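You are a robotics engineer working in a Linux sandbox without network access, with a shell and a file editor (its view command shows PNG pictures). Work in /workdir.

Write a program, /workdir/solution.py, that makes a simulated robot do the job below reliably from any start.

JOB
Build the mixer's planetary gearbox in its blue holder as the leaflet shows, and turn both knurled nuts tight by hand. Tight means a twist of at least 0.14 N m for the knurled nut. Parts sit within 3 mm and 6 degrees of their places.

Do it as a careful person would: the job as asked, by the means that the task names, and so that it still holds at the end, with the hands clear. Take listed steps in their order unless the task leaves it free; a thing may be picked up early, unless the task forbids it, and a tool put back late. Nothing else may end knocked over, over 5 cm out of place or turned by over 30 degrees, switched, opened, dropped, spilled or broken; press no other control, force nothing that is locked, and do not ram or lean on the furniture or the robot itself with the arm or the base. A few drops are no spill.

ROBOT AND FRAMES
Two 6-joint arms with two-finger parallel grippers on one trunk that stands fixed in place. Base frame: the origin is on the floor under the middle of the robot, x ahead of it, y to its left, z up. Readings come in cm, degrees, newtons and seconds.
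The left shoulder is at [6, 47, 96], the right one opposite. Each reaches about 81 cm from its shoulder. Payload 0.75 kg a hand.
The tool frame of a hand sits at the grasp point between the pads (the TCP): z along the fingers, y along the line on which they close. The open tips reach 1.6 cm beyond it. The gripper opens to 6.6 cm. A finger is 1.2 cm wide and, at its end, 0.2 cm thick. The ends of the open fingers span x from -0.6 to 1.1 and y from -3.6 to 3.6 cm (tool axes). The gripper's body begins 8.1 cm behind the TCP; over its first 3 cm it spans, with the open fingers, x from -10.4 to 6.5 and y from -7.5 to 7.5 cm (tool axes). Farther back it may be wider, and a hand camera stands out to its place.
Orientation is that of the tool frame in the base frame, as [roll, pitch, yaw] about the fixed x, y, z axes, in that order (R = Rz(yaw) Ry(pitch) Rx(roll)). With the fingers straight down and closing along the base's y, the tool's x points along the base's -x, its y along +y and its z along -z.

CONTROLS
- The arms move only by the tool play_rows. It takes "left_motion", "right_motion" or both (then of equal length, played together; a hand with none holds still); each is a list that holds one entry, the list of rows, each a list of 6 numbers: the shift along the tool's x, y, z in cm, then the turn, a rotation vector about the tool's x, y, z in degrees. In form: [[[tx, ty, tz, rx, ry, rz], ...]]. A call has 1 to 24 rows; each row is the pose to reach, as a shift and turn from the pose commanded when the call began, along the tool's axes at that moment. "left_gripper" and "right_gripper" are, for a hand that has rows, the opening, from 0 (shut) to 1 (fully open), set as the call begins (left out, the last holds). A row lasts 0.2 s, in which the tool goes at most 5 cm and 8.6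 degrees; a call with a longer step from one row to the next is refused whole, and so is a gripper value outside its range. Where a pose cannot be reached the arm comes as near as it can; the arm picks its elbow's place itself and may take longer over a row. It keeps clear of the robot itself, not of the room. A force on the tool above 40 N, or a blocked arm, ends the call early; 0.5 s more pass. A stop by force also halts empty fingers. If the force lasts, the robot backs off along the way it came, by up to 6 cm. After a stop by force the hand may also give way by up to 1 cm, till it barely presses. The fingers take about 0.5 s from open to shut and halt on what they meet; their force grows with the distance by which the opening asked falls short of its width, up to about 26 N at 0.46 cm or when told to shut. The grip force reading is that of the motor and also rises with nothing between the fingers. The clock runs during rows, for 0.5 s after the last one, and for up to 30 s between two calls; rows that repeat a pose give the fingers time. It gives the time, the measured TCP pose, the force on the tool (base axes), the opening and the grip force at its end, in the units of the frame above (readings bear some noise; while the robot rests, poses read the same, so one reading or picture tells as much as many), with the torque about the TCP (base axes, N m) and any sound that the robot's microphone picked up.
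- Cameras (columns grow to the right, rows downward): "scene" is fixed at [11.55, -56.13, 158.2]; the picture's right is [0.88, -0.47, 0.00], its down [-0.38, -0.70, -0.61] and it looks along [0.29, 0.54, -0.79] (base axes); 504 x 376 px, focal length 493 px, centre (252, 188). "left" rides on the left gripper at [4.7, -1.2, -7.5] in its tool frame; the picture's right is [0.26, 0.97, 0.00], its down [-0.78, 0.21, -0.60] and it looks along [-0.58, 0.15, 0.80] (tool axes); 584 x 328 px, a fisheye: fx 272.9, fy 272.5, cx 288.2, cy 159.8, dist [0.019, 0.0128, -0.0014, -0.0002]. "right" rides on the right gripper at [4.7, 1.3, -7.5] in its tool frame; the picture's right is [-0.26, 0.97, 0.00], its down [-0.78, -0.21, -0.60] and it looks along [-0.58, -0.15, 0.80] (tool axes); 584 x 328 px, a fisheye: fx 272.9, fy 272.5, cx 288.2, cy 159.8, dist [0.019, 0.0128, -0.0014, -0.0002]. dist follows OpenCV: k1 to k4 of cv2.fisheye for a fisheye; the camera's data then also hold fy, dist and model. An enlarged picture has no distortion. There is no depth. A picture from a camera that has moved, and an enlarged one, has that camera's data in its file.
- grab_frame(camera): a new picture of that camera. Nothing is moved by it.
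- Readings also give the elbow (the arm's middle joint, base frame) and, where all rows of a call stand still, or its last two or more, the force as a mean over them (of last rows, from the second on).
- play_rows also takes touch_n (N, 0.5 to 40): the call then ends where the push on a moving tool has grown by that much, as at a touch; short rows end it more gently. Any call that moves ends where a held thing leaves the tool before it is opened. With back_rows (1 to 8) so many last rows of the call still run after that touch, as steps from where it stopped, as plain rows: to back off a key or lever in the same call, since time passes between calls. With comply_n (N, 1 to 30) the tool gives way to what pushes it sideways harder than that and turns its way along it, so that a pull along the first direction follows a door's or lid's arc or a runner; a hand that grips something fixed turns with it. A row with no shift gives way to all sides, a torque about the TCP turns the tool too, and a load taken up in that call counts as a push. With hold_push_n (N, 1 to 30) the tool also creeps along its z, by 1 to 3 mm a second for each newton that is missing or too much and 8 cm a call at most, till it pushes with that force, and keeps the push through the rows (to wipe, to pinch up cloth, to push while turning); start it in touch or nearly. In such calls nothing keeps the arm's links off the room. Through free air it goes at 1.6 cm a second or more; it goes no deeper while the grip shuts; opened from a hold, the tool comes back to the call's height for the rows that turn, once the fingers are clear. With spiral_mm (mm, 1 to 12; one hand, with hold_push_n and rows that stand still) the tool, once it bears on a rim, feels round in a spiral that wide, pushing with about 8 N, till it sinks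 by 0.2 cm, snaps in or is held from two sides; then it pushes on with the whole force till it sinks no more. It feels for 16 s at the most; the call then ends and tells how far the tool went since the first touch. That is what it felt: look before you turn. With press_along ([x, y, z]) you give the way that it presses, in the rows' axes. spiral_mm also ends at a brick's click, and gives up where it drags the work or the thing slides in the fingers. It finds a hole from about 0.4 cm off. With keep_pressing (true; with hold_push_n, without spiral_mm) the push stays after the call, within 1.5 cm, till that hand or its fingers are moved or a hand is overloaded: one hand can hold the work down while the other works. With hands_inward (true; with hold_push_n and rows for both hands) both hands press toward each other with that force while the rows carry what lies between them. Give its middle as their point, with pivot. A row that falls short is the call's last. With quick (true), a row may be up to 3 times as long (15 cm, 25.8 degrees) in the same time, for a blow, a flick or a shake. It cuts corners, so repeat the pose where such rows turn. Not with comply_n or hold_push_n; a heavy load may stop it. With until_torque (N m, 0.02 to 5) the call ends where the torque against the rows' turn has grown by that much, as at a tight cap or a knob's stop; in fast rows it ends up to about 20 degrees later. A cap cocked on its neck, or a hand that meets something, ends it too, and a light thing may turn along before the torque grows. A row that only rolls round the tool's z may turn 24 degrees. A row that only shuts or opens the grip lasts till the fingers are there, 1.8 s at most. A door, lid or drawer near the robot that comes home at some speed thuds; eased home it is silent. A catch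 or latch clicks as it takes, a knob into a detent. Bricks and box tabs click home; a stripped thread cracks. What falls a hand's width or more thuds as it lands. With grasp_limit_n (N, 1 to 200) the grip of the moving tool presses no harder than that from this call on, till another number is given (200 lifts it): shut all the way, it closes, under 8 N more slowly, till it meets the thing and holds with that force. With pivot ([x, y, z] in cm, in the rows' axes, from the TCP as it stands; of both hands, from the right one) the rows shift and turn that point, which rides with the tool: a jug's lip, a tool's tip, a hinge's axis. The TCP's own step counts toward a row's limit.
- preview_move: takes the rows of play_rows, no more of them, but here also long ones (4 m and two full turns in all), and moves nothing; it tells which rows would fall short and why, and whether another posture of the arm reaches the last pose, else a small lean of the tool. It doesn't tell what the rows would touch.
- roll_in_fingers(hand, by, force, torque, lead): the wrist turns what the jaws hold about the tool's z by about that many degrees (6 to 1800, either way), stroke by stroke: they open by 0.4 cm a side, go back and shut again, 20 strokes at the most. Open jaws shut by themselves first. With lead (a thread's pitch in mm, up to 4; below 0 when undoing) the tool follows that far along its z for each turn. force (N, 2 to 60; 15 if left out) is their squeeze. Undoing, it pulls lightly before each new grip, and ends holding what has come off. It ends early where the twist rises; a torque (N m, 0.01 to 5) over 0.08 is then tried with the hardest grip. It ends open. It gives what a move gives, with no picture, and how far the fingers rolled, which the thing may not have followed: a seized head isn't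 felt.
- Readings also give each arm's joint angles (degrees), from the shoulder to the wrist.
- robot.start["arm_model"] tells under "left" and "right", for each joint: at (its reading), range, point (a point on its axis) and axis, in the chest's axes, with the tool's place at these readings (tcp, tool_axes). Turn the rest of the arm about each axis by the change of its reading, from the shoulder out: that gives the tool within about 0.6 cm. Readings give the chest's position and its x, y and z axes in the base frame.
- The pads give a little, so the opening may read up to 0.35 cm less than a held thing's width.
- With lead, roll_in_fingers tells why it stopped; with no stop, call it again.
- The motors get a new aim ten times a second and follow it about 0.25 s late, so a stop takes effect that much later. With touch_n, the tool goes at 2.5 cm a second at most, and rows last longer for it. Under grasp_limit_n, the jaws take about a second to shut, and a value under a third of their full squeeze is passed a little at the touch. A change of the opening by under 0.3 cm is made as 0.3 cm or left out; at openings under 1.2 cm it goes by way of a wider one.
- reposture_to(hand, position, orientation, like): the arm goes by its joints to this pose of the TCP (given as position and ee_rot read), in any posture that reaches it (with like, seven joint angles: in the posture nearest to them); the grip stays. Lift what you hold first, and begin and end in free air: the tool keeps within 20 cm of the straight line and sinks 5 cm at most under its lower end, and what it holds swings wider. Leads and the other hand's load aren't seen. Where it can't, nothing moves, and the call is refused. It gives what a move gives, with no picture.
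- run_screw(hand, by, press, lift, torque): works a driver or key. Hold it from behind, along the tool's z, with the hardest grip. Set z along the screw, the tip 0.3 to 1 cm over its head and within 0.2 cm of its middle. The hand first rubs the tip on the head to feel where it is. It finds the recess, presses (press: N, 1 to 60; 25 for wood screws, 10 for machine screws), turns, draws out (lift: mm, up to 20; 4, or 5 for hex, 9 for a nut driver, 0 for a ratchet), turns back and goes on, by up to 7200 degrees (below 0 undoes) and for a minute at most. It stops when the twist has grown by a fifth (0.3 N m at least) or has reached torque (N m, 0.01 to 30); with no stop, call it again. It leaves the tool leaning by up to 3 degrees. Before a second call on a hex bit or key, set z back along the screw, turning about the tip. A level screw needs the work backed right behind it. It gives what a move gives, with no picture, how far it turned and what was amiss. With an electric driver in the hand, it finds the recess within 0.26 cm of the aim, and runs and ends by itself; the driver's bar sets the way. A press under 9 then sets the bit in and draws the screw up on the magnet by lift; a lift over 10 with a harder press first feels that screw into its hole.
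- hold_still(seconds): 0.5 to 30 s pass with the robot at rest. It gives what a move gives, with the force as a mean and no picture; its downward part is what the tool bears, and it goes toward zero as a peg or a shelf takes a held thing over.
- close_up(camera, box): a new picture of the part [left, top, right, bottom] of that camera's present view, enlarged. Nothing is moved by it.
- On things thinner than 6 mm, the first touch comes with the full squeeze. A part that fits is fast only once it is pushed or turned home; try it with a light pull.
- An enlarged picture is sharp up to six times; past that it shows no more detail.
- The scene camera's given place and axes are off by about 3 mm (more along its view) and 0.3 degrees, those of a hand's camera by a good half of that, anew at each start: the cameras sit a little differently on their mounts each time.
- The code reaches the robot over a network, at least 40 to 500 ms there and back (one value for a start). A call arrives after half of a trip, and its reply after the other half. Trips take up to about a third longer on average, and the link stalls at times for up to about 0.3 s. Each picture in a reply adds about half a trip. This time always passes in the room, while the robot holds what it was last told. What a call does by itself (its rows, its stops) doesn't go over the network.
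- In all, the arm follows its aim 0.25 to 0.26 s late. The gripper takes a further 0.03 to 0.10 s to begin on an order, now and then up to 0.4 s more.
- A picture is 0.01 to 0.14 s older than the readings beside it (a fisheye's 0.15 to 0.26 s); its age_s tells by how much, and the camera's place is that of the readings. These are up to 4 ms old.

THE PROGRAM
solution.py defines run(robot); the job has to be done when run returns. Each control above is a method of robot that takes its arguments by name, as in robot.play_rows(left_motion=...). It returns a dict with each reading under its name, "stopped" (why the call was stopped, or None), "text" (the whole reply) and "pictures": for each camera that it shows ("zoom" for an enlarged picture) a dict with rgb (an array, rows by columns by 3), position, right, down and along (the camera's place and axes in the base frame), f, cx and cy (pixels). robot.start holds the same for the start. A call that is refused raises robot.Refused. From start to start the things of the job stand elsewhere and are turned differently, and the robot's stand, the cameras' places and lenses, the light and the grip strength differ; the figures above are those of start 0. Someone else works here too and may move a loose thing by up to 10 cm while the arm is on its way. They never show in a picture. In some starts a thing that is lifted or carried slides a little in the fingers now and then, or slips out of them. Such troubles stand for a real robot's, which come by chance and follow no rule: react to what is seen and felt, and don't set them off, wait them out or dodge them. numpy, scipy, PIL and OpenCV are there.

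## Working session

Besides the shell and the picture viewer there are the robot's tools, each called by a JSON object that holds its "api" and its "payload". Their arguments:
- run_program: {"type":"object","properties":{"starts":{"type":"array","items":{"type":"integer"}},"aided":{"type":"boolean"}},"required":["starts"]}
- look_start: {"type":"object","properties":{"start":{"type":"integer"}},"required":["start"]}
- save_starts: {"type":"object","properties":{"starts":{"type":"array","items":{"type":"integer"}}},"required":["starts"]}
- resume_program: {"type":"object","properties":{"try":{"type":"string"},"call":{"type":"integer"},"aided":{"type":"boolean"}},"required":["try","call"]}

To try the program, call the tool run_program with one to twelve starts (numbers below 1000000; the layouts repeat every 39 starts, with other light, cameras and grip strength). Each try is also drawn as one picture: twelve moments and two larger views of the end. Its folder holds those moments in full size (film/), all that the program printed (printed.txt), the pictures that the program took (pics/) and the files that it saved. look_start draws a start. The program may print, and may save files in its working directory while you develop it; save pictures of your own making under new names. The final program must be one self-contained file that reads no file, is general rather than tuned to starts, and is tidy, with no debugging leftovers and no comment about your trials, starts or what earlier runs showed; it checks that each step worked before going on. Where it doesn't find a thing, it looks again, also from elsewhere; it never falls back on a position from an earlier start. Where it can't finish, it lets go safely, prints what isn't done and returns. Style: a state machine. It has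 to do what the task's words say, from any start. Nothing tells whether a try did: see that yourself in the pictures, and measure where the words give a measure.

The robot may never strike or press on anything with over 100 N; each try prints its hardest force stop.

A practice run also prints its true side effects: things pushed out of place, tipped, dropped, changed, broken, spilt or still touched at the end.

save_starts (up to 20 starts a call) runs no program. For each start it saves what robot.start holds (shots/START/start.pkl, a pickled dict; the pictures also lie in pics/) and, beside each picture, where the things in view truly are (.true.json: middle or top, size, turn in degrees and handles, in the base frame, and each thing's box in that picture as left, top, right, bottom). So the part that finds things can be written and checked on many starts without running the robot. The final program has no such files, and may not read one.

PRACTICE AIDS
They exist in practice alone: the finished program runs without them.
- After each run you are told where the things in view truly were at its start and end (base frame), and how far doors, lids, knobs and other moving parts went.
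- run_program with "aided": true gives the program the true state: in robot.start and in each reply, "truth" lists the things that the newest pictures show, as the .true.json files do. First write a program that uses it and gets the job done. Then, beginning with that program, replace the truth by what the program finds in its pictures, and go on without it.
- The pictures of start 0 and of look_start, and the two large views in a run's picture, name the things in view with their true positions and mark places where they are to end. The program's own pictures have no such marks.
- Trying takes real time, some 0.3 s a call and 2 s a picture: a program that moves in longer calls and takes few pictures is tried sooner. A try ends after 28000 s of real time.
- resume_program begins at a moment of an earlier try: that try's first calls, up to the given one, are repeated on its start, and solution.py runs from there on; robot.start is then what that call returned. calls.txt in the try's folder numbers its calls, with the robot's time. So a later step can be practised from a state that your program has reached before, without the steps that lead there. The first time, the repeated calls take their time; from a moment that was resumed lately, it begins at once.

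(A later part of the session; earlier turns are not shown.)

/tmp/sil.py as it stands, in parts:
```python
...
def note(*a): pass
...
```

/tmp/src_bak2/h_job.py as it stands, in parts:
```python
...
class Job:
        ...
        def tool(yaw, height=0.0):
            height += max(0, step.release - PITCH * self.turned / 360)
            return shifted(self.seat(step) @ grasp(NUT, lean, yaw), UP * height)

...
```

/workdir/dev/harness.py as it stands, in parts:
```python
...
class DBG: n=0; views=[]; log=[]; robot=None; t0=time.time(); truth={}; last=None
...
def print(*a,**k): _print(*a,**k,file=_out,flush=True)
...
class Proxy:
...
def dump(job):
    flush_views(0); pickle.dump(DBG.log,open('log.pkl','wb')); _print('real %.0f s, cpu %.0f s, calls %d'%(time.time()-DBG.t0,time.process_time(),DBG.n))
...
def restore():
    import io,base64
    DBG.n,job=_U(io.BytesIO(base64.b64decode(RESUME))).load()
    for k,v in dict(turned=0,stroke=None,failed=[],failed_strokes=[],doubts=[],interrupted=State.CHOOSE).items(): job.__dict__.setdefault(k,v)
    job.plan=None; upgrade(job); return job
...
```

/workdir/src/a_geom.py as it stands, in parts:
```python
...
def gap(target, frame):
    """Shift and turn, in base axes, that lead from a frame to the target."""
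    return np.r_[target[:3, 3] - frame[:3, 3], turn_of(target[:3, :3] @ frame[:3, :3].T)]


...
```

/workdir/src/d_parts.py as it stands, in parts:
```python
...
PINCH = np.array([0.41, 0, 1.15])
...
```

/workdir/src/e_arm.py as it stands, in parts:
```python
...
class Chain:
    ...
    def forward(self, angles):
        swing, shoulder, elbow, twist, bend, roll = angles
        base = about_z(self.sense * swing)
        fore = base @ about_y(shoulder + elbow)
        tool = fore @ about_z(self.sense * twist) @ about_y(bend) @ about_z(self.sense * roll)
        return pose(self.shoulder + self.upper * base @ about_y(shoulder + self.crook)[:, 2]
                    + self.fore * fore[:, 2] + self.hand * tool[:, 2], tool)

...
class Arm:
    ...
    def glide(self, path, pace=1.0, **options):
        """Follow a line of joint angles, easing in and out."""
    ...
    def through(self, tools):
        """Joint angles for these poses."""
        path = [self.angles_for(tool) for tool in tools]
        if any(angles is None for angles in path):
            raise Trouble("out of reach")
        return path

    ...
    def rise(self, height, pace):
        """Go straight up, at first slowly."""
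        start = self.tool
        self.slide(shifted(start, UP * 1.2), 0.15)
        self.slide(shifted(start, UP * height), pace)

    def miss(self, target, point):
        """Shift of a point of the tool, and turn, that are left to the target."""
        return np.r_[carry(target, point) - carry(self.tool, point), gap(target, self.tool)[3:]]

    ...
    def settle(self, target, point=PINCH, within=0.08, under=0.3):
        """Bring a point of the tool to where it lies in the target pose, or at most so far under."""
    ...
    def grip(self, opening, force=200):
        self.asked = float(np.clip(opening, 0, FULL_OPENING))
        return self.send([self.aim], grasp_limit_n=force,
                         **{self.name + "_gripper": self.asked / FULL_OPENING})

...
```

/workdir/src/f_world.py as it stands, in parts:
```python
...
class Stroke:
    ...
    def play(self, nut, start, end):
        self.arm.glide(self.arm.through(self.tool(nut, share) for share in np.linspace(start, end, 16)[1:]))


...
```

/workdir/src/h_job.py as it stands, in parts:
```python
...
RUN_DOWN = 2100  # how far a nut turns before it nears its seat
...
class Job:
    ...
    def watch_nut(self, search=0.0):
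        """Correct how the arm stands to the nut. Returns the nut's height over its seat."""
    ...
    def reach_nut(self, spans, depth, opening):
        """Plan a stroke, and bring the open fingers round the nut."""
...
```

```bash
cd /workdir; python3 - <<'P'
import pickle
L=pickle.load(open('/workdir/runs/059_start32/log.pkl','rb'))
from collections import Counter
print(Counter(tuple(sorted(x.keys()))[:6] if isinstance(x,dict) else type(x) for x in L).most_common(6))
for x in L:
    if isinstance(x,dict) and 'fit' not in x and ('reply' in x or 'call' in x):
        print({k:(str(v)[:300]) for k,v in x.items()}); break
P
sed -n 1,60p dev/harness.py | cut -c1-170
```

```text
[(('bodies', 'fit', 'frame', 'match', 'meta', 'motion'), 2500), (('args', 'n', 'name', 'r'), 1462), (('aim', 'arm', 'drive', 'force', 'lag', 'lead'), 868), (('frame', 'meta', 'view'), 247)]
# ---- development harness ----
import pickle, time, os, traceback
np.set_printoptions(precision=2, suppress=True, linewidth=220)
class DBG: n=0; views=[]; log=[]; robot=None; t0=time.time(); truth={}; last=None
_print=print; _out=open('notes.txt','w')
def print(*a,**k): _print(*a,**k,file=_out,flush=True)
def note(*a):
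    print('%d:'%DBG.n, *[('%.2f'%x if isinstance(x,(float,np.floating)) else x) for x in a])
class Proxy:
    def __init__(s,r): s._r=r; s.start=r.start; s.Refused=r.Refused; s._truth(r.start)
    def _truth(s,r):
        if r.get('truth'): DBG.last=r['truth']
    def __getattr__(s,name):
        f=getattr(s._r,name)
        def call(**k):
            DBG.n+=1; r=f(**k); s._truth(r)
            ex=[l for l in r['text'].split('\n') if not l.startswith(('left_','right_','chest','time_s','truth')) and 'joints allow' not in l and 'cx and cy' not in l and
            if ex and name not in('close_up','grab_frame'): print('%d: !!'%DBG.n,name,ex)
            DBG.log.append(dict(n=DBG.n,name=name,args=k,r={a:b for a,b in r.items() if a not in('pictures','text')}))
            return r
        return call
_init=View.__init__
def _vinit(s,picture,frame=None,bench=None):
    _init(s,picture,frame,picture.get('bench',bench)); s.n=DBG.n; s.marks=[]; s.meta={k:v for k,v in picture.items() if k!='rgb'}; s.meta['bench']=s.bench
    DBG.log.append(dict(view=s.n,meta=s.meta,frame=s.frame))
    flush_views(); DBG.views.append(s)
View.__init__=_vinit
def flush_views(keep=3):
    while len(DBG.views)>keep:
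        v=DBG.views.pop(0)
        if not v.marks: continue
        im=cv2.resize((255*(v.rgb/255.)**.8).astype(np.uint8),None,fx=1.5,fy=1.5,interpolation=cv2.INTER_CUBIC)
        for k,px in enumerate(v.marks[-4:]):
            for u in (px+.5)*1.5-.5: cv2.circle(im,tuple(np.round(u*16).astype(int).tolist()),13,[(255,0,0),(0,255,255),(255,0,255),(255,255,0)][k],-1,cv2.LINE_AA,4)
        cv2.imwrite('dbg_%04d.jpg'%v.n,im[...,::-1])
_fit=fit
def fit(views,bodies,pivot,spread,others=(),*a,**k):
    r=_fit(views,bodies,pivot,spread,others,*a,**k)
    for v in views:
        key=tuple(id(b[0]) for b in bodies); px=v.edges([(s,r.motion@f) for s,f in bodies],others)[1]
        if getattr(v,'key',None)==key:
            if r.match>=v.best: v.marks[-1]=px; v.best=r.match
        else: v.marks.append(px); v.key=key; v.best=r.match
        DBG.log.append(dict(fit=v.n,meta=v.meta,frame=v.frame,bodies=[(shape_name(s),f) for s,f in bodies],others=[(shape_name(s),f,g) for s,f,g in [*others,*v.blockers]]
    return r
KINDS_BY={'gearbox housing':HOUSING,'large ball bearing':LARGE_BEARING,'output carrier':OUTPUT_CARRIER,'steel planet gear':STEEL_PLANET,'tall black ring gear':TALL_RING,'
def shape_name(s):
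    for n,k in globals().items():
        if k is s or (isinstance(k,Kind) and k.shape is s): return n
    return round(2*abs(s.corners[0][0][1]),1) if len(s.corners)==6 else None
def true_thing(x):
    k=KINDS_BY[x['name']]; return Thing(k,pose([*x['centre'][:2],x['foot_top_z'][0]],yaw=x['yaw']+90*k.eared))
def show_truth(kind):
    for x in DBG.last or []:
        if KINDS_BY.get(x['name']) is kind: print('   truth',x['centre'],x['foot_top_z'],'yaw',x['yaw'],'tilt',x['tilt'])
def dump(job):
    flush_views(0); pickle.dump(DBG.log,open('log.pkl','wb')); _print('real %.0f s, cpu %.0f s, calls %d'%(time.time()-DBG.t0,time.process_time(),DBG.n))
_drive=Arm.drive
def _d(s,path,**k):
    q0=s.angles.copy(); l0=s.lead; pl=s.play.copy()
```

```bash
cd /workdir; cat > /tmp/tq.py <<'P'
import pickle,glob,re,numpy as np
from scipy.spatial.transform import Rotation as R
np.set_printoptions(precision=2,suppress=True,linewidth=200)
for d in sorted(glob.glob('runs/05[79]_*')):
    try: L=pickle.load(open(d+'/log.pkl','rb'))
    except Exception: continue
    rep={x['n']:x['r'] for x in L if 'args' in x}
    cur=None
    for l in open(d+'/notes.txt',errors='ignore'):
        m=re.match(r'(\d+): strokes (\w+) (\S+) (\S+) (\S+)',l)
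        if m: cur=dict(arm=m[2],lean=m[3],first=m[4],idle=[],on=[],ff=[]); continue
        m=re.match(r'(\d+): stroke (\S+) (\S+) ',l)
        if m and cur:
            r=rep[int(m[1])]; a=cur['arm']; t=np.array(r[a+'_wrist_torque']); z=R.from_euler('xyz',r[a+'_ee_rot'],degrees=True).as_matrix()[:,2]
            (cur['on'] if m[3]!='0' else cur['idle']).append([t[2],t@z/z[2]])
            if m[3]!='0': cur['ff'].append(r[a+'_finger_force'])
        m=re.match(r'(\d+): tight (\S+) (\S+)',l)
        if m:
            i=np.array(cur['idle']); o=np.array(cur['on'])[-9:]
            print(d[5:],cur['arm'][0],cur['lean'].rjust(3),'felt',m[3],'grip %.0f'%np.median(cur['ff']),'| base idle %.2f±%.2f on %.2f±%.2f'%(np.median(i[:,0]),i[:,0].std(),np.median(o[:,0]),o[:,0].std()),'| tool idle %.2f±%.2f on %.2f±%.2f'%(np.median(i[:,1]),i[:,1].std(),np.median(o[:,1]),o[:,1].std()), o[:,1]-np.median(i[:,1]))
P
python3 /tmp/tq.py
```

```text
057_start20 r   0 felt 0.22 grip 32 | base idle 0.00±0.01 on 0.21±0.03 | tool idle 0.02±0.00 on 0.21±0.03 [0.2  0.22 0.14 0.21 0.21 0.16 0.18 0.19 0.15]
057_start20 r -15 felt 0.13 grip 32 | base idle -0.01±0.02 on 0.12±0.03 | tool idle -0.01±0.02 on 0.10±0.03 [0.06 0.08 0.12 0.12 0.14 0.12 0.12 0.18 0.11]
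057_start20 r  10 felt 0.17 grip 32 | base idle 0.01±0.01 on 0.17±0.02 | tool idle -0.01±0.02 on 0.16±0.03 [0.17 0.11 0.16 0.17 0.16 0.22 0.19 0.16 0.17]
057_start22 r -15 felt 0.12 grip 33 | base idle 0.04±0.01 on 0.15±0.04 | tool idle 0.01±0.01 on 0.11±0.04 [0.08 0.16 0.1  0.11 0.07 0.09 0.13 0.01 0.09]
057_start22 r  15 felt 0.13 grip 33 | base idle 0.00±0.02 on 0.13±0.02 | tool idle -0.02±0.03 on 0.09±0.03 [0.09 0.15 0.11 0.14 0.08 0.09 0.12 0.18 0.1 ]
057_start22 l -15 felt 0.17 grip 33 | base idle 0.02±0.02 on 0.19±0.04 | tool idle 0.02±0.03 on 0.16±0.04 [0.12 0.15 0.1  0.12 0.14 0.13 0.17 0.14 0.23]
057_start23 l -15 felt 0.15 grip 22 | base idle 0.04±0.03 on 0.14±0.03 | tool idle 0.02±0.04 on 0.11±0.02 [0.13 0.08 0.08 0.09 0.12 0.13 0.1  0.09 0.06]
057_start23 l  25 felt 0.18 grip 22 | base idle 0.04±0.03 on 0.17±0.04 | tool idle -0.02±0.03 on 0.11±0.05 [0.07 0.08 0.08 0.21 0.1  0.13 0.19 0.19 0.15]
057_start24 l  -5 felt 0.19 grip 33 | base idle -0.01±0.01 on 0.14±0.07 | tool idle -0.04±0.03 on 0.13±0.06 [0.05 0.08 0.16 0.21 0.25 0.19 0.18 0.17 0.14]
057_start24 l -15 felt 0.22 grip 33 | base idle 0.03±0.05 on 0.22±0.03 | tool idle 0.01±0.02 on 0.17±0.04 [0.12 0.19 0.16 0.16 0.18 0.18 0.11 0.06 0.11]
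057_start25 r -15 felt 0.14 grip 33 | base idle 0.02±0.03 on 0.13±0.03 | tool idle 0.01±0.03 on 0.10±0.03 [0.07 0.08 0.06 0.11 0.07 0.09 0.05 0.13 0.11]
057_start25 r  10 felt 0.18 grip 33 | base idle 0.01±0.02 on 0.18±0.01 | tool idle 0.00±0.02 on 0.16±0.02 [0.17 0.16 0.16 0.15 0.15 0.2  0.16 0.19 0.15]
057_start25 r   0 felt 0.21 grip 33 | base idle 0.02±0.01 on 0.19±0.03 | tool idle 0.02±0.01 on 0.19±0.03 [0.17 0.15 0.17 0.17 0.17 0.2  0.19 0.24 0.26]
059_start28 r  -5 felt 0.18 grip 33 | base idle 0.02±0.00 on 0.19±0.02 | tool idle 0.01±0.00 on 0.17±0.02 [0.19 0.19 0.19 0.18 0.16 0.15 0.12 0.16 0.12]
059_start28 r  20 felt 0.18 grip 33 | base idle 0.00±0.02 on 0.14±0.03 | tool idle -0.03±0.01 on 0.13±0.02 [0.13 0.21 0.13 0.15 0.15 0.16 0.17 0.19 0.19]
059_start29 l  25 felt 0.16 grip 33 | base idle 0.06±0.03 on 0.15±0.03 | tool idle 0.00±0.03 on 0.07±0.03 [0.07 0.08 0.05 0.1  0.07 0.1  0.11 0.01 0.05]
059_start29 l -15 felt 0.24 grip 33 | base idle 0.02±0.01 on 0.23±0.04 | tool idle -0.02±0.01 on 0.22±0.03 [0.16 0.24 0.31 0.24 0.24 0.25 0.23 0.25 0.26]
059_start30 r   0 felt 0.25 grip 32 | base idle 0.01±0.02 on 0.24±0.06 | tool idle 0.02±0.03 on 0.23±0.06 [0.09 0.1  0.21 0.18 0.25 0.18 0.25 0.21 0.24]
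059_start30 r -10 felt 0.25 grip 32 | base idle 0.01±0.00 on 0.24±0.03 | tool idle -0.02±0.01 on 0.21±0.03 [0.14 0.23 0.24 0.25 0.22 0.2  0.27 0.23 0.25]
059_start31 l   0 felt 0.23 grip 33 | base idle 0.01±0.01 on 0.23±0.05 | tool idle 0.01±0.01 on 0.23±0.05 [0.09 0.15 0.25 0.22 0.22 0.21 0.22 0.24 0.21]
059_start31 l   0 felt 0.27 grip 33 | base idle 0.00±0.01 on 0.23±0.06 | tool idle -0.00±0.01 on 0.23±0.06 [0.08 0.22 0.23 0.2  0.23 0.25 0.28 0.3  0.31]
059_start32 r -10 felt 0.14 grip 24 | base idle 0.03±0.01 on 0.13±0.03 | tool idle 0.01±0.01 on 0.12±0.03 [0.06 0.07 0.03 0.06 0.13 0.12 0.1  0.13 0.1 ]
059_start32 r  10 felt 0.14 grip 24 | base idle 0.02±0.02 on 0.13±0.03 | tool idle 0.02±0.02 on 0.13±0.03 [0.08 0.12 0.12 0.1  0.11 0.16 0.14 0.06 0.1 ]
059_start32 l -10 felt 0.20 grip 24 | base idle 0.01±0.02 on 0.18±0.04 | tool idle 0.00±0.01 on 0.18±0.04 [0.11 0.19 0.23 0.22 0.15 0.17 0.19 0.13 0.14]
059_start33 l -10 felt 0.20 grip 33 | base idle 0.03±0.01 on 0.19±0.05 | tool idle 0.01±0.02 on 0.16±0.05 [0.21 0.09 0.13 0.08 0.21 0.16 0.15 0.22 0.21]
059_start33 r  -5 felt 0.23 grip 33 | base idle 0.00±0.01 on 0.23±0.04 | tool idle -0.01±0.01 on 0.22±0.04 [0.13 0.23 0.16 0.17 0.25 0.27 0.22 0.23 0.26]
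059_start34 l   0 felt 0.19 grip 23 | base idle 0.00±0.02 on 0.17±0.02 | tool idle 0.01±0.02 on 0.18±0.02 [0.14 0.19 0.17 0.14 0.15 0.17 0.21 0.17 0.15]
059_start34 l -10 felt 0.19 grip 23 | base idle 0.00±0.00 on 0.18±0.02 | tool idle -0.02±0.02 on 0.14±0.03 [0.13 0.2  0.17 0.18 0.17 0.11 0.2  0.16 0.12]
059_start99 l -25 felt 0.21 grip 32 | base idle 0.04±0.03 on 0.21±0.06 | tool idle -0.02±0.03 on 0.12±0.07 [0.09 0.02 0.1  0.21 0.19 0.24 0.14 0.18 0.11]
059_start99 r -25 felt 0.23 grip 32 | base idle -0.02±0.03 on 0.18±0.05 | tool idle -0.04±0.02 on 0.12±0.04 [0.16 0.14 0.13 0.25 0.18 0.18 0.19 0.17 0.08]
```

```bash
cd /workdir; sed -n 60,140p dev/harness.py | cut -c1-220; cat dev/t1.py dev/n0.py | cut -c1-200; ls runs/059_start29/state* | tail -4; sed -n 95,275p src/e_arm.py
```

```text
    q0=s.angles.copy(); l0=s.lead; pl=s.play.copy()
    try: return _drive(s,path,**k)
    finally: DBG.log.append(dict(drive=DBG.n,arm=s.name,q0=q0,lead0=l0,aim=np.array(path[-1]),q=s.angles.copy(),lead=s.lead,lag=s.lag.copy(),play=pl,force=s.force,n=len(path)))
Arm.drive=_d
class _P(pickle.Pickler):
    def persistent_id(s,o):
        if isinstance(o,Proxy): return ('robot',)
        if isinstance(o,(Kind,enum.Enum)) or (isinstance(o,Shape) and o is HOLDER) or (isinstance(o,type) and o.__module__==__name__):
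            if isinstance(o,enum.Enum): return ('e',type(o).__name__,o.name)
            for n,k in globals().items():
                if k is o: return ('g',n)
        if isinstance(o,View): return ('view',getattr(o,'role','scene'),o.meta)
class _U(pickle.Unpickler):
    def persistent_load(s,p):
        if p[0]=='robot': return DBG.robot
        if p[0]=='g': return globals()[p[1]]
        if p[0]=='e': return globals()[p[1]][p[2]]
        return View({**p[2],'rgb':np.zeros((328,584,3) if p[2].get('model')=='fisheye' else (376,504,3),np.uint8)})
def checkpoint(job):
    with open('state_%04d.pkl'%DBG.n,'wb') as f: _P(f).dump((DBG.n,job))
def restore():
    import io,base64
    DBG.n,job=_U(io.BytesIO(base64.b64decode(RESUME))).load()
    for k,v in dict(turned=0,stroke=None,failed=[],failed_strokes=[],doubts=[],interrupted=State.CHOOSE).items(): job.__dict__.setdefault(k,v)
    job.plan=None; upgrade(job); return job
def upgrade(job):
    o=job.world
    if not hasattr(o,'own'):
        w=job.world=World(o.holder); w.things=o.things; k=o.green.shape[1]; w.green[:,-k:]=o.green; w.bench[:,-k:]=o.bench; w.raise_walls()
    job.world.__dict__.setdefault('lost',[])
    return job
RESUME=None
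UPTO=19
def judge(job):
    thing=job.plan.thing
    xs=[x for x in DBG.last or [] if KINDS_BY.get(x['name']) is thing.kind]
    x=min(xs,key=lambda x:length(np.array(x['centre'])-thing.middle),default=None)
    if x is None: return
    ok=x['tilt']<4 and abs(x['foot_top_z'][0]-job.seat[2,3])<.35
    print('   TRUTH',x['centre'],x['foot_top_z'],'tilt',x['tilt'],'seat z %.2f'%job.seat[2,3],'' if ok else 'BAD')
class Stop(Exception): pass
_next=Job.next_step
def _n(job): judge(job); return _next(job)
Job.next_step=_n
_choose=Job.choose
def _c(job):
    if getattr(job,'judged',None)!=len(job.built):
        job.judged=len(job.built); checkpoint(job); note('T',len(job.built),'%.0f'%(time.time()-DBG.t0))
        if not job.built: note('STOCK',[(t.kind.name,t.frame[:3,3].round(1).tolist(),round(tilt_of(t.frame))) for t in job.world.things if t.frame[2,3]>74.01 or tipped(t.frame)],len(job.world.things),
    if len(job.built)>=UPTO: raise Stop
    return _choose(job)
Job.choose=_c
def run(robot):
    DBG.robot=robot=Proxy(robot); job=restore() if RESUME else Job(robot)
    try: job.run()
    except Stop: pass
    except Exception: traceback.print_exc()
    finally: _print('built',len(job.built),job.doubts); dump(job)
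def nut_truth(job,tag):
    for x in DBG.last or []:
        if x['name']=='knurled nut' and length(np.array(x['centre'][:2])-job.seat[:2,3])<2: print('   ',tag,'truth',x['centre'],x['foot_top_z'],'yaw',x['yaw'],'tilt',x['tilt'])
runs/059_start29/state_0803.pkl
runs/059_start29/state_0855.pkl
runs/059_start29/state_0892.pkl
runs/059_start29/state_1290.pkl
        return self.correction @ self.chain.forward(angles + self.offsets)

    def angles_for(self, tool):
        angles = self.chain.backward(inverse(self.correction) @ tool)
        return None if angles is None else angles - self.offsets

    def strain(self, tool):
        """How awkward a pose is for the arm: 0 at ease, 1 or more where it must not be sent."""
        angles = self.angles_for(tool)
        if angles is None:
            return 9.0
        low, high = self.chain.limits
        room = np.minimum(angles - low, high - angles).min()
        return max(0.0, (12 - room) / 8, (50 - angles[2]) / 24, (30 - angles[4]) / 18,
                   (abs(angles[3]) - 100) / 40)

    def send(self, aims, **options):
        """Send the motors' aim through these poses. Returns why it was stopped, if it was."""
        for first in range(0, len(aims), 24):
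            back = inverse(self.aim)
            rows = [[*(back @ aim)[:3, 3].tolist(), *turn_of((back @ aim)[:3, :3]).tolist()]
                    for aim in aims[first:first + 24]]
            reply = self.robot.play_rows(**{self.name + "_motion": [rows]}, **options)
            self.note(reply)
            self.aim = aims[first + len(rows) - 1]
            if reply["stopped"]:
                self.aim = self.chain.forward(self.angles)
                return reply["stopped"]
            if "out of reach" in reply["text"]:
                self.aim_here(reply)
                return "out of reach"
        return None

    def aim_here(self, reply):
        """Set the motors' aim, which is not known after a row fell short, to where the tool is."""
        self.aim = self.chain.forward(self.angles)
        self.note(self.robot.reposture_to(
            hand=self.name, position=reply[self.name + "_position"],
            orientation=reply[self.name + "_ee_rot"], like=reply[self.name + "_joint angles"]))

    @property
    def lead(self):
        return self.chain.nearest(self.aim, self.angles) - self.angles

    def drive(self, path, **options):
        """Run the joints' aim through these angles."""
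        aims = [self.aim]
        for aim in map(self.chain.forward, path):
            start, way = aims[-1], gap(aim, aims[-1])
            count = int(max(length(way[:3]) / 4.8, length(way[3:]) / 8.3)) + 1
            aims += [between(start, aim, (k + 1) / count) for k in range(count)]
        stopped = self.send(aims[1:], **options)
        if stopped:
            self.play = PLAY / 2
            raise Trouble(stopped)

    def follow(self, path, **options):
        """Run the joints through these angles, leading each by its usual lag in the way it goes."""
        aims, last = [], self.angles
        for angles in path:
            before = self.play
            self.play = np.where(np.abs(angles - last) > 0.015, PLAY * (angles > last), before)
            if abs(self.play - before)[SHOULDER] > 0.6:
                aims.append(last + self.lag + self.play)
            aims.append(angles + self.lag + self.play)
            last = angles
        self.drive(aims, **options)
        self.lag = self.lag + np.clip(last - self.angles, -0.6, 0.6) / 4

    def glide(self, path, pace=1.0, **options):
        """Follow a line of joint angles, easing in and out."""
        path = np.vstack([self.angles, path])
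        low, high = self.chain.limits
        if np.abs(np.diff(path, axis=0)).max() > 35 or not ((low < path) & (path < high))[1:].all():
            raise Trouble("the joints cannot follow this way")
        tools = [self.chain.forward(angles) for angles in path]
        ways = np.array([gap(*pair) for pair in itertools.pairwise(tools)])
        marks = np.cumsum(np.r_[0, np.maximum(length(ways[:, :3]) / 3, length(ways[:, 3:]) / 7)])
        marks /= pace
        ease = min(marks[-1] / 2, 1.5)
        count = int(marks[-1] + 2 * ease) + 2
        speed = np.minimum(np.arange(count) + 0.7, np.arange(count)[::-1] + 0.3).clip(0, 2 * ease + 0.01)
        times = np.cumsum(speed) / speed.sum() * marks[-1]
        self.follow(np.stack([np.interp(times, marks, joint) for joint in path.T], 1), **options)

    def through(self, tools):
        """Joint angles for these poses."""
        path = [self.angles_for(tool) for tool in tools]
        if any(angles is None for angles in path):
            raise Trouble("out of reach")
        return path

    def line(self, start, end):
        """Joint angles along the straight line between two poses."""
        way = gap(end, start)
        count = int(max(length(way[:3]), length(way[3:]) / 3)) + 1
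        return self.through(between(start, end, (k + 1) / count) for k in range(count))

    def slide(self, target, pace=0.6, **options):
        self.glide(self.line(self.tool, target), pace, **options)

    def rise(self, height, pace):
        """Go straight up, at first slowly."""
        start = self.tool
        self.slide(shifted(start, UP * 1.2), 0.15)
        self.slide(shifted(start, UP * height), pace)

    def miss(self, target, point):
        """Shift of a point of the tool, and turn, that are left to the target."""
        return np.r_[carry(target, point) - carry(self.tool, point), gap(target, self.tool)[3:]]

    def approach(self, miss, point, side_lead=0.8):
        """One fine step. A joint that turns back gets lost in its play, so few of them do. The aim
        gets at most so far beside a tool that is held up."""
        if length(miss[:2]) > 4 or length(miss[3:]) > 25:
            raise Trouble("the arm is far from its place")
        rates = self.chain.rates(self.angles + self.offsets)
        rates[:3] += np.cross(rates[3:].T * RAD, self.tool[:3, :3] @ point).T
        weights = np.array([50, 50, 12, 2, 2, 1])
        gains = np.r_[0.65, 0.65, 0.85, [np.clip(length(miss[3:]) / 3, 0.4, 0.9)] * 3]
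        weighted = np.vstack([rates * weights[:, None], 1.5 * np.eye(6)])
        wanted = np.r_[miss * weights * gains, np.zeros(6)]
        ways, choices = np.where(self.play > PLAY / 2, 1, -1), []
        for signs in map(np.array, itertools.product((1, -1), repeat=6)):
            amounts, left = nnls(weighted * signs, wanted)
            bother = (signs != ways) @ [2, 9 * (ways[SHOULDER] > 0), 3, 1, 2, 0.1]
            choices.append((left ** 2 + bother, amounts * signs))
        change = min(choices, key=lambda choice: choice[0])[1]
        lead = self.lead - 0.6 * PLAY * ways * (change * ways < -0.01)
        sideways = rates[:2] @ lead
        if length(sideways) > side_lead:
            lead -= np.linalg.solve(rates, np.r_[sideways - side_lead * unit(sideways), np.zeros(4)])
        if change[SHOULDER] > 0.01:
            lead[SHOULDER] = max(self.lead[SHOULDER], self.lag[SHOULDER] + PLAY[SHOULDER] - 0.4)
        elif change[SHOULDER] < -0.01:
            lead[SHOULDER] = min(self.lead[SHOULDER], self.lag[SHOULDER] + 0.3)
        self.play = np.where(np.abs(change) > 0.01, PLAY * (change > 0), self.play)
        self.drive([self.angles + lead + share * change for share in (0.7, 1)])

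    def settle(self, target, point=PINCH, within=0.08, under=0.3):
        """Bring a point of the tool to where it lies in the target pose, or at most so far under."""
        for tried in range(24):
            miss, slack = self.miss(target, point), max(1, tried / 8)
            if (length(miss[:2]) < within * slack and -0.1 < miss[2] / slack < under
                    and length(miss[3:]) < 1.2 * slack):
                return
            if tried % 7 == 4 and length(miss[3:]) > 1.5 * slack:  # fine steps mend no tilt
                self.slide(shifted(target, UP * 0.6), 0.3)
            else:
                self.approach(np.r_[miss[:2], max(miss[2], -0.4), miss[3:]], point)
        raise Trouble("the arm does not get to its place")

    def relax(self):
        """Take the downward push off the tool."""
        lead = self.lead
        lead[SHOULDER] = min(lead[SHOULDER], self.lag[SHOULDER] + PLAY[SHOULDER] - 0.5)
        self.drive([self.angles + lead])

    def grip(self, opening, force=200):
        self.asked = float(np.clip(opening, 0, FULL_OPENING))
        return self.send([self.aim], grasp_limit_n=force,
                         **{self.name + "_gripper": self.asked / FULL_OPENING})

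    def holds(self, kind):
        return self.asked == 0 and abs(self.opening + 0.1 - kind.width) < 0.3

    def look(self, point, radius):
        """An enlarged picture of what lies round a point."""
        self.lens.frame = self.tool @ self.mount
        reply = self.robot.close_up(camera=self.name, box=self.lens.box_round(point, radius))
        return self.view_of(reply["pictures"]["zoom"])

    def look_wide(self):
        return self.view_of(self.robot.grab_frame(camera=self.name)["pictures"][self.name])

    def look_at_fingers(self):
        """A picture of the open fingers, placed in the tool's frame."""
        view = self.look(carry(self.tool, [0.3, 0, 1]), 4.5)
        view.blockers, view.frame = [], self.mount
        return view
```

```bash
cd /workdir; sed -n 78,116p src/h_job.py; sed -n 497,512p src/h_job.py; cat > dev/q1.py <<'P'
def run(robot):
    import types
    DBG.robot=robot=Proxy(robot); job=restore()
    thing=job.built.pop(); thing.fitted=False
    job.plan=types.SimpleNamespace(thing=thing); job.turned=RUN_DOWN+10
    def tw(arm):
        z=arm.chain.forward(arm.angles)[:3,2]; return np.array([arm.torque[2],arm.torque@z/z[2]])
    try:
        job.reach_nut([30],0.45,2.8); arm,st=job.arm,job.stroke
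        def one(share,force=200,**k):
            arm.settle(st.tool(job.rest),within=0.15,under=0.2)
            if force: arm.grip(0,force)
            t0=tw(arm); y0=arm.tool.copy(); why=None
            try: arm.glide(arm.through(st.tool(job.rest,s) for s in np.linspace(0,share,16)[1:]),**k)
            except Trouble as t: why=str(t)
            note('span %.0f'%(30*share),force,'before',t0,'after',tw(arm),'turned %.1f'%gap(arm.tool,y0)[5],arm.miss(st.tool(job.rest,share),PINCH),arm.force,k,why)
            if force: arm.grip(st.opening)
            st.play(job.rest,share,0)
        for s in (4,4,10,10): one(s/30,0)
        for s in (3,3,3,5,5,5,8,8,8,12,12,12,20,20,30,30,30): one(s/30)
        job.watch_nut()
        for rep in range(2):
            arm.settle(st.tool(job.rest),within=0.15,under=0.2); arm.grip(0,200)
            for k in range(8):
                st.play(job.rest,k/8,(k+1)/8); note('  step',k,tw(arm),arm.force,arm.miss(st.tool(job.rest,(k+1)/8),PINCH))
            arm.grip(st.opening); st.play(job.rest,1,0)
        for u in (.14,.14,.17,.17,.2,.2,.25,.25,.3): one(1,until_torque=u)
        for u in (.1,.14): one(1,0,until_torque=u)
        for s in (5,5,5,8,8,8): one(s/30)
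        arm.rise(3.5,0.3)
    except Exception: traceback.print_exc()
    finally: dump(job)
P
R=059_start29:1290 ./mk harness n0 t1 q1
```

```text
    @property
    def step(self):
        return STEPS[len(self.built)]

    @property
    def seat(self):
        base = self.world.holder if self.step.host is None else self.built[self.step.host].frame
        return pose(carry(base, self.step.place), yaw=yaw_of(base))

    @property
    def rest(self):
        """Where the step's part should now be, once it is let go."""
        left = max(0, self.step.release - PITCH * self.turned / 360) if self.step.kind is NUT else 0
        return shifted(self.seat, UP * left)

    def lacking(self):
        needed = collections.Counter(step.kind for step in STEPS)
        return needed - collections.Counter(thing.kind for thing in self.world.things)

    # Moving about ------------------------------------------------------------------------------

    def go(self, arm, target, opening=FULL_OPENING):
        """Travel with what the arm holds, or else with open fingers."""
        if self.arm not in (None, arm):
            self.park(self.arm)
        self.arm, arm.correction = arm, np.eye(4)
        if self.grip is None:
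            arm.asked = opening
            travel(arm, target, self.world.foot, **{arm.name + "_gripper": opening / FULL_OPENING})
        else:
            ferry(self.world, arm, target, self.plan.thing, self.grip)

    def park(self, arm):
        arm.correction = np.eye(4)
        travel(arm, pose(arm.chain.shoulder + (24, 0, 8), DOWN), self.world.foot if self.world else 99)

    # Getting to know the bench -----------------------------------------------------------------

    def see_seated(self, view):
        """The step's part's pose if the view shows it in its place, else None."""
        thing, kind = self.plan.thing, self.step.kind
        others = [(*body, 0.02) for body in self.world.bodies(thing)]
        start = pose(self.rest[:3, 3], yaw=yaw_of(thing.frame))
        spread, play = resting_spread(kind, start, 0.1, 0.3), 0.4 if kind is NUT else 0.22
        match, frame = fit_part(view, kind, start, spread, others)
        if match < 0.5:
            match, frame = fit_part(view, kind, start, spread, others, play)
        miss = frame[:3, 3] - start[:3, 3]
        note("placed", match, gap(frame, start))
        if match < 0.5 or length(miss[:2]) > play or abs(miss[2]) > 2.1 * play:
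            return None
        thing.frame = pose(start[:3, 3] + np.clip(miss, -0.06, 0.06) * (0.5, 0.5, 0), yaw=yaw_of(frame))
        return frame
```

{"api": "resume_program", "payload": {"try": "059_start29", "call": 1290}}

```text
start 29: the program ran to its end; ended at 2308 s after 235 calls; force stops 0; side effects: none; picture: runs/060_start29/film.png
truly, at the start (base frame, cm): gearbox housing middle [38.8, 14.7, 77.8], turned -1.0 degrees; large ball bearing middle [41.1, 22.4, 74.4], turned -136.0 degrees; output carrier middle [48.0, 7.9, 77.0], turned -79.0 degrees; black planet carrier middle [59.5, -14.6, 77.3], turned -97.0 degrees; motor pinion middle [40.4, -9.3, 75.9], turned 164.0 degrees; steel planet gear middle [41.8, -7.5, 74.6], turned 52.0 degrees; steel planet gear middle [41.7, -15.3, 74.6], turned 93.0 degrees; steel planet gear middle [38.1, -21.4, 74.6], turned -31.0 degrees; steel planet gear middle [51.8, -20.7, 74.6], turned -66.0 degrees; bronze planet gear middle [45.8, 2.6, 74.5], turned -94.0 degrees; bronze planet gear middle [46.9, -1.5, 74.5], turned -78.0 degrees; bronze planet gear middle [48.2, -6.3, 74.5], turned -113.0 degrees; tall black ring gear middle [43.9, 38.2, 75.0], turned -87.0 degrees; short bronze ring gear middle [56.9, 33.0, 74.7], turned 67.0 degrees; gearbox end cover middle [55.3, 16.7, 74.8], turned -174.0 degrees; small ball bearing middle [41.0, 1.4, 74.4], turned 31.0 degrees
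truly, at the end (base frame, cm): gearbox housing middle [55.1, 5.6, 80.2], turned 88.0 degrees; large ball bearing middle [55.1, 5.5, 78.5], turned 94.0 degrees; output carrier middle [55.1, 5.5, 77.8], turned -164.0 degrees; motor pinion middle [55.1, 5.5, 83.3], turned 172.0 degrees; steel planet gear middle [56.5, 5.9, 80.3], turned 58.0 degrees; steel planet gear middle [53.7, 5.1, 80.3], turned 98.0 degrees; steel planet gear middle [55.5, 4.1, 80.3], turned 139.0 degrees; tall black ring gear middle [55.1, 5.5, 80.0], turned 87.0 degrees; short bronze ring gear middle [55.1, 5.6, 81.7], turned -92.0 degrees; gearbox end cover middle [55.1, 5.6, 83.2], turned -92.0 degrees; small ball bearing middle [55.1, 5.5, 83.7], turned 80.0 degrees; knurled nut middle [52.9, -7.4, 74.9], turned -75.0 degrees; knurled nut middle [55.0, 2.2, 84.2], turned 102.0 degrees; mixer gearbox leaflet middle [74.8, 5.5, 87.3], turned -90.0 degrees; shaft rack middle [59.6, -13.7, 75.3], turned -97.0 degrees; black end plate middle [43.1, -43.0, 74.6], turned -90.0 degrees
real 1938 s, cpu 6 s, calls 1525
```

```bash
cd /workdir; cut -c1-250 runs/060_start29/notes.txt
```

```text
1290: strokes left 25 320 30
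1292: gearbox 0.71 736 [ 0.05  0.01  0.07  0.04  0.2  -0.57]
1293: placed 0.80 [ 0.02  0.04 -0.14  0.15 -0.61 -0.75]
1296: gearbox 0.63 799 [ 0.02 -0.03 -0.03  0.42  0.13 -0.08]
1297: placed 0.77 [ 0.05 -0.   -0.08 -0.3  -0.72  0.04]
1304: span 4 0 before [-0.03 -0.04] after [ 0.01 -0.01] turned -3.5 [-0.02 -0.08  0.12 -0.1  -0.08 -0.2 ] [-9.4  7.5 -0.5] {} None
1308: span 4 0 before [-0.04 -0.06] after [-0.01 -0.04] turned -4.1 [0.01 0.07 0.01 0.12 0.01 0.15] [ 4.3 -3.7  1.4] {} None
1310: span 10 0 before [0.01 0.03] after [-0.04 -0.07] turned -9.8 [ 0.09 -0.08 -0.    0.11 -0.11  0.04] [-8.1  8.4  0. ] {} None
1315: span 10 0 before [-0.07 -0.08] after [ 0.02 -0.  ] turned -9.7 [-0.11 -0.11  0.02 -0.18  0.37 -0.43] [-6.3  6.1  1.4] {} None
1321: span 3 200 before [0.   0.01] after [0.14 0.11] turned -2.5 [ 0.    0.    0.06  0.44 -0.01 -0.68] [ 3.7 -4.1 -4.9] {} None
1326: span 3 200 before [0.03 0.1 ] after [0.13 0.1 ] turned -2.4 [ 0.07 -0.08  0.02  0.1  -0.37 -0.54] [-4.4  3.3 -4.8] {} None
1330: span 3 200 before [0.06 0.05] after [0.08 0.09] turned -2.2 [ 0.1  -0.14 -0.04 -0.16 -0.38 -0.41] [-4.6  4.1 -5.6] {} None
1334: span 5 200 before [-0.02 -0.01] after [0.14 0.08] turned -4.4 [-0.09  0.07 -0.01  0.27 -0.25 -0.39] [-11.2   9.1   1.8] {} None
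1343: span 5 200 before [-0.04  0.  ] after [0.17 0.13] turned -4.4 [-0.01  0.04  0.01  0.27  0.01 -0.72] [-4.6  4.3 -0.3] {} None
1347: span 5 200 before [-0.03 -0.01] after [0.16 0.1 ] turned -4.2 [-0.05  0.05 -0.07  0.27 -0.11 -0.45] [-9.7  8.9  0.5] {} None
1352: span 8 200 before [0.03 0.09] after [0.14 0.06] turned -7.7 [-0.03  0.   -0.09  0.21 -0.11 -0.34] [-4.1  3.6  0. ] {} None
1357: span 8 200 before [-0.06  0.03] after [0.13 0.06] turned -7.1 [-0.01  0.01 -0.01  0.17  0.22 -0.5 ] [-4.9  5.2  3.1] {} None
1364: span 8 200 before [0.01 0.02] after [0.16 0.06] turned -7.7 [ 0.03 -0.02 -0.    0.08 -0.11 -0.29] [-9.4  7.9 -0.5] {} None
1371: span 12 200 before [-0.06 -0.  ] after [0.23 0.17] turned -11.2 [-0.01 -0.01 -0.06  0.11 -0.01 -0.77] [-10.3   8.    0.7] {} None
1375: span 12 200 before [-0.01 -0.01] after [0.2  0.12] turned -11.1 [ 0.04 -0.05  0.02  0.15 -0.2  -0.58] [-10.1   8.3   0.1] {} None
1379: span 12 200 before [ 0.01 -0.04] after [0.14 0.08] turned -11.2 [-0.06  0.01 -0.1   0.32 -0.08 -0.37] [-9.8  8.8  2. ] {} None
1383: span 20 200 before [-0.02 -0.06] after [0.26 0.2 ] turned -18.7 [-0.03  0.03 -0.06  0.15 -0.23 -1.2 ] [-10.8   9.4   1.5] {} None
1389: span 20 200 before [-0.1  -0.07] after [0.23 0.18] turned -18.7 [-0.07  0.05  0.08  0.25 -0.38 -1.01] [-9.6  7.3  0.5] {} None
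1393: span 30 200 before [0.03 0.06] after [0.19 0.11] turned -29.3 [-0.07  0.03 -0.01 -0.12 -0.21 -0.52] [-6.1  4.6  3.2] {} None
1399: span 30 200 before [-0.05  0.04] after [0.1  0.13] turned -29.3 [-0.09  0.05  0.11  0.06 -0.15 -0.64] [ 3.7 -2.7  4.9] {} None
1403: span 30 200 before [-0.01  0.04] after [0.21 0.15] turned -28.7 [-0.04  0.   -0.05  0.19  0.08 -0.77] [-11.    8.7   2.1] {} None
1406: gearbox 0.63 972 [ 0.07 -0.03  0.08  0.3  -0.08  0.31]
1407: placed 0.68 [ 0.01 -0.   -0.14 -0.55 -0.46  6.77]
1409:   step 0 [0.22 0.22] [ 12.2 -11.4   0.1] [-0.06  0.03 -0.1   0.42  0.08 -0.96]
1410:   step 1 [0.14 0.08] [-7.2  6.4 -0.4] [-0.02  0.04 -0.08  0.49  0.05 -0.45]
1411:   step 2 [0.23 0.21] [-2.2  0.   2.1] [-0.02  0.03 -0.07  0.09 -0.1  -0.58]
1412:   step 3 [0.17 0.18] [ 0.3 -1.6  5.2] [-0.04  0.05 -0.08  0.26 -0.1  -0.31]
1413:   step 4 [0.29 0.21] [-5.   3.7  0.4] [-0.03  0.04 -0.09  0.49  0.13 -0.36]
1414:   step 5 [0.33 0.22] [-10.7   6.7   2.1] [-0.04  0.04 -0.07 -0.01 -0.22 -0.53]
1415:   step 6 [0.28 0.21] [-10.1   8.    2. ] [-0.04  0.01 -0.06  0.15  0.01 -0.15]
1416:   step 7 [0.24 0.18] [-9.2  7.1  1.2] [-0.03 -0.03 -0.06  0.11  0.16 -0.27]
1423:   step 0 [0.23 0.27] [ 13.7 -13.4  -0.8] [-0.02  0.03 -0.01  0.02 -0.06 -0.51]
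1424:   step 1 [0.2  0.18] [ 5.  -5.1  3.8] [-0.02  0.04  0.    0.35 -0.08 -0.23]
1425:   step 2 [0.19 0.19] [ 0.8 -1.   1.4] [ 0.03 -0.02  0.01 -0.07  0.01  0.03]
1426:   step 3 [0.18 0.13] [-9.   7.   0.3] [-0.   -0.07 -0.    0.08  0.21  0.09]
1427:   step 4 [0.28 0.23] [-10.    7.9   1.3] [-0.   -0.11  0.   -0.2  -0.26 -0.21]
1428:   step 5 [0.29 0.17] [-9.8  8.5  1.1] [ 0.   -0.08  0.   -0.07 -0.24 -0.13]
1429:   step 6 [0.29 0.23] [-11.4   7.4   0.8] [-0.02 -0.05  0.   -0.27 -0.26 -0.07]
1430:   step 7 [0.26 0.24] [-8.5  5.4 -0.3] [-0.05 -0.02  0.   -0.02 -0.08 -0.35]
1436: span 30 200 before [-0.04  0.04] after [0.25 0.27] turned -29.3 [-0.02 -0.11  0.19 -0.15 -0.32 -0.37] [-6.6  4.3  2.9] {'until_torque': 0.14} None
1441: span 30 200 before [-0.01 -0.  ] after [0.28 0.2 ] turned -28.8 [-0.05 -0.01 -0.06  0.17 -0.02 -0.37] [-11.3   8.5  -0.5] {'until_torque': 0.14} None
1447: span 30 200 before [0.08 0.05] after [0.25 0.16] turned -29.0 [-0.03  0.04 -0.01 -0.09 -0.2  -0.29] [-11.4   8.1   0.5] {'until_torque': 0.17} None
1456: span 30 200 before [-0.01  0.02] after [0.27 0.17] turned -29.7 [-0.03 -0.1   0.04 -0.01 -0.07 -0.17] [-8.8  8.4  0.7] {'until_torque': 0.17} None
1462: span 30 200 before [0.   0.02] after [0.27 0.2 ] turned -28.9 [-0.04 -0.02 -0.1   0.12 -0.23 -0.67] [-10.8   9.1  -0.5] {'until_torque': 0.2} None
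1467: !! play_rows ['stopped in row 8 (left hand): the torque grew by the amount asked; the commanded pose is now the measured one']
1467: span 30 200 before [-0.01 -0.09] after [-0.07  0.01] turned -24.1 [-0.06 -0.13  0.11 -0.24 -0.25 -4.96] [ 9.7 -8.4  4.9] {'until_torque': 0.2} stopped in row 8 (left hand): the torque grew by the amount asked; the commanded pose is now the meas
1477: span 30 200 before [ 0.   -0.03] after [0.3  0.24] turned -29.2 [ 0.01 -0.32 -0.08 -0.12 -0.23 -1.25] [-11.8   9.9  -3.9] {'until_torque': 0.25} None
1483: span 30 200 before [-0.04 -0.01] after [0.2  0.21] turned -29.0 [ 0.02 -0.2  -0.08  0.3  -0.18 -1.13] [-0.4 -0.4  2.3] {'until_torque': 0.25} None
1489: span 30 200 before [-0.07 -0.02] after [0.28 0.2 ] turned -28.7 [ 0.01 -0.22 -0.07  0.26 -0.1  -1.39] [-10.2   8.8  -1.3] {'until_torque': 0.3} None
1494: span 30 0 before [0.01 0.05] after [0.04 0.  ] turned -29.6 [ 0.05 -0.13 -0.09  0.05  0.43  0.07] [-10.6   9.4   0.4] {'until_torque': 0.1} None
1496: span 30 0 before [0.   0.01] after [0.02 0.02] turned -29.8 [-0.02 -0.12 -0.02  0.14  0.17  0.13] [-10.1   8.7  -0.3] {'until_torque': 0.14} None
1500: span 5 200 before [-0.02  0.05] after [0.11 0.04] turned -4.5 [ 0.03 -0.04  0.02  0.21 -0.16 -0.58] [-1.6  1.8  0.5] {} None
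1505: span 5 200 before [0.04 0.02] after [0.16 0.18] turned -4.2 [-0.04  0.03 -0.1   0.39 -0.1  -1.14] [-8.7  7.3 -0.1] {} None
1509: span 5 200 before [0.04 0.07] after [0.17 0.12] turned -4.5 [ 0.08 -0.05  0.14 -0.07 -0.3  -0.6 ] [-10.7   9.3  -0.5] {} None
1513: span 8 200 before [-0.01  0.03] after [0.2 0.1] turned -7.6 [ 0.01 -0.03  0.    0.14 -0.26 -0.3 ] [-9.8  9.1  1.1] {} None
1517: span 8 200 before [-0.03  0.05] after [0.18 0.11] turned -7.2 [-0.02 -0.01  0.05  0.01 -0.14 -0.59] [-0.8  1.2  1.8] {} None
1521: span 8 200 before [-0.08 -0.01] after [0.19 0.12] turned -7.6 [-0.06 -0.03  0.03  0.37 -0.07 -0.43] [ 2.3 -1.1  2.2] {} None
```

```bash
cd /workdir; grep -n "def nut_shape" -A10 src/d_parts.py; sed -n 195,203p src/f_world.py; sed -n 177,212p src/d_parts.py; sed -i 's/o=np.array(cur\[.on.\])\[-9:\]/o=np.array(cur["on"]); o=o[np.argmax(o[:,1]-np.median(i[:,1])>0.06):]/' /tmp/tq.py; python3 - <<'P'
s=open('/tmp/tq.py').read()
s=s[:s.index("            print(d[5:]")]+"            v=o[:,1]-np.median(i[:,1]); print(d[5:],cur['arm'][0],cur['lean'].rjust(3),'g%.0f'%np.median(cur['ff']),'third %.2f'%np.sort(v)[-3],(100*v).round().astype(int).tolist())\n"
open('/tmp/tq2.py','w').write(s)
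P
python3 /tmp/tq2.py
```

```text
86:def nut_shape():
87-    ridges = np.arange(30) * 12.0
88-    shape = Shape(0.05).tube(0.89, 1.8, 1.9, 0.33).tube(0.94, 1.0, 1.81, 0.27).barrel(1.015, 1.0, 1.82)
89-    for (radius, half, z), way in itertools.product(((0.922, 0.034, 1.9), (0.977, 0.047, 1.83)), (-1, 1)):
90-        out, side = heading(ridges), heading(ridges + 90) * way
91-        shape.add(out * radius + side * half + UP * z, unit(out - 1.1 * side))
92-    shape.circle(1.015, 1.0, angles=ridges).circle(0.325, 1.9).circle(0.279, 1.84)
93-    return shape.tube(0.6, 0, 1.0).barrel(0.6, 0, 1.0).circle(0.6, 0)
94-
95-
96-def gearbox_shape():
def grasp(kind, lean, yaw):
    """The tool's pose in the frame of a part that it holds. The fingers lean about the line on
    which they close: with the camera below them for a positive lean, else with it above."""
    rotation = about_z(yaw) @ about_y(-lean) @ DOWN
    to_corner = np.clip(lean / 75, -0.2, 0.2)
    height = kind.grip + 0.5 * abs(math.cos(lean * RAD)) + (0.5 - abs(to_corner)) * abs(math.sin(lean * RAD))
    return pose(UP * height - rotation @ (PINCH + (to_corner, 0, 0)), rotation)


# The gripper, in the tool's frame.
# ----------------------------------------------------------------------------------------------

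FULL_OPENING = 6.6
PINCH = np.array([0.41, 0, 1.15])
FINGER = [(1.6, -0.09, 0.91, 0, 0.18), (-1, -1.04, 1.42, 0.26, 1.35),
          (-4.5, -2.8, 2.0, 0.48, 2.9), (-8.1, -3.2, 2.9, 0.6, 3.6)]


@functools.lru_cache(maxsize=None)
def fingers(opening):
    """Both fingers, from their sections: height, least and most x, inner and outer y."""
    shape = Shape(0.08)
    for side in (-1, 1):
        sections = [np.array([(x, side * (opening / 2 + y), z) for x, y in
                              ((back, inner), (front, inner), (front, outer), (back, outer))])
                    for z, back, front, inner, outer in FINGER]
        for lower, upper in itertools.pairwise(sections):
            shape.hull(np.vstack([lower, upper]))
        tip, above = sections[:2]
        shape.line(tip[0], tip[1]).line(tip[1], tip[2]).line(tip[0], above[0]).line(tip[2], above[2])
    return shape


def palm_shape():
    shape = Shape().box((-3.6, 3.6), (-7.5, 7.5), (-12, -8.1)).box((2, 6.7), (-3.6, 3.6), (-12, -6.9))
    shape.hull([(x, y, z) for y in (-2.4, 2.4)
                for x, z in ((-3, -8.1), (-10.5, -9.4), (-12, -12), (-9, -15), (-3, -15))])
    return shape.box((-4, 4), (-4, 4), (-24, -12))


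PALM = palm_shape()
TIP_CORNERS = np.array([(x, 0, FINGER[0][0]) for x in FINGER[0][1:3]])
HAND_CORNERS = np.vstack([PINCH, *PALM.corners])
057_start20 r   0 g32 third 0.21 [7, 20, 22, 14, 21, 21, 16, 18, 19, 15]
057_start20 r -15 g32 third 0.14 [14, 19, 10, 7, 8, 5, 7, 8, 8, 8, 9, 7, 6, 8, 12, 12, 14, 12, 12, 18, 11]
057_start20 r  10 g32 third 0.17 [12, 16, 13, 16, 17, 13, 14, 10, 11, 14, 13, 17, 15, 17, 11, 16, 17, 16, 22, 19, 16, 17]
057_start22 r -15 g33 third 0.11 [8, 6, 8, 5, 9, 5, 5, 5, 4, 1, 4, 6, 5, 5, 2, 3, 11, 8, 16, 10, 11, 7, 9, 13, 1, 9]
057_start22 r  15 g33 third 0.14 [7, 6, 9, 9, 11, 7, 8, 6, 7, 9, 8, 8, 6, 6, 9, 15, 11, 14, 8, 9, 12, 18, 10]
057_start22 l -15 g33 third 0.17 [7, 12, 6, 19, 13, 6, 9, 5, 7, 8, 7, 7, 10, 10, 10, 12, 15, 10, 12, 14, 13, 17, 14, 23]
057_start23 l -15 g22 third 0.14 [7, 10, 16, 14, 12, 15, 13, 14, 14, 10, 11, 6, 7, 8, 7, 13, 8, 8, 9, 12, 13, 10, 9, 6]
057_start23 l  25 g22 third 0.19 [7, 8, 8, 21, 10, 13, 19, 19, 15]
057_start24 l  -5 g33 third 0.19 [8, 6, 5, 8, 16, 21, 25, 19, 18, 17, 14]
057_start24 l -15 g33 third 0.18 [12, 19, 16, 16, 18, 18, 11, 6, 11]
057_start25 r -15 g33 third 0.13 [10, 14, 8, 11, 7, 11, 12, 11, 9, 15, 7, 7, 8, 8, 11, 7, 8, 6, 11, 7, 9, 5, 13, 11]
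057_start25 r  10 g33 third 0.17 [13, 17, 16, 16, 15, 15, 20, 16, 19, 15]
057_start25 r   0 g33 third 0.20 [10, 17, 15, 17, 17, 17, 20, 19, 24, 26]
059_start28 r  -5 g33 third 0.19 [8, 19, 19, 19, 18, 16, 15, 12, 16, 12]
059_start28 r  20 g33 third 0.19 [13, 21, 19, 17, 13, 21, 13, 15, 15, 16, 17, 19, 19]
059_start29 l  25 g33 third 0.18 [6, 1, 9, 16, 14, 12, 10, 10, 18, 20, 17, 15, 11, 14, 12, 18, 9, 4, 7, 8, 5, 10, 7, 10, 11, 1, 5]
059_start29 l -15 g33 third 0.25 [7, 16, 24, 31, 24, 24, 25, 23, 25, 26]
059_start30 r   0 g32 third 0.24 [7, 9, 10, 21, 18, 25, 18, 25, 21, 24]
059_start30 r -10 g32 third 0.25 [8, 14, 23, 24, 25, 22, 20, 27, 23, 25]
059_start31 l   0 g33 third 0.22 [6, 9, 15, 25, 22, 22, 21, 22, 24, 21]
059_start31 l   0 g33 third 0.28 [9, 8, 22, 23, 20, 23, 25, 28, 30, 31]
059_start32 r -10 g24 third 0.15 [7, 12, 18, 14, 15, 13, 16, 8, 15, 8, 11, 11, 8, 7, 9, 8, 7, 6, 7, 3, 6, 13, 12, 10, 13, 10]
059_start32 r  10 g24 third 0.14 [9, 12, 10, 12, 11, 8, 13, 11, 8, 14, 9, 10, 9, 8, 12, 12, 10, 11, 16, 14, 6, 10]
059_start32 l -10 g24 third 0.19 [11, 11, 19, 23, 22, 15, 17, 19, 13, 14]
059_start33 l -10 g33 third 0.21 [10, 11, 21, 9, 13, 8, 21, 16, 15, 22, 21]
059_start33 r  -5 g33 third 0.25 [6, 13, 23, 16, 17, 25, 27, 22, 23, 26]
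059_start34 l   0 g23 third 0.17 [10, 14, 19, 17, 14, 15, 17, 21, 17, 15]
059_start34 l -10 g23 third 0.18 [14, 13, 20, 17, 18, 17, 11, 20, 16, 12]
059_start99 l -25 g32 third 0.19 [9, 2, 10, 21, 19, 24, 14, 18, 11]
059_start99 r -25 g32 third 0.18 [7, 16, 14, 13, 25, 18, 18, 19, 17, 8]
```

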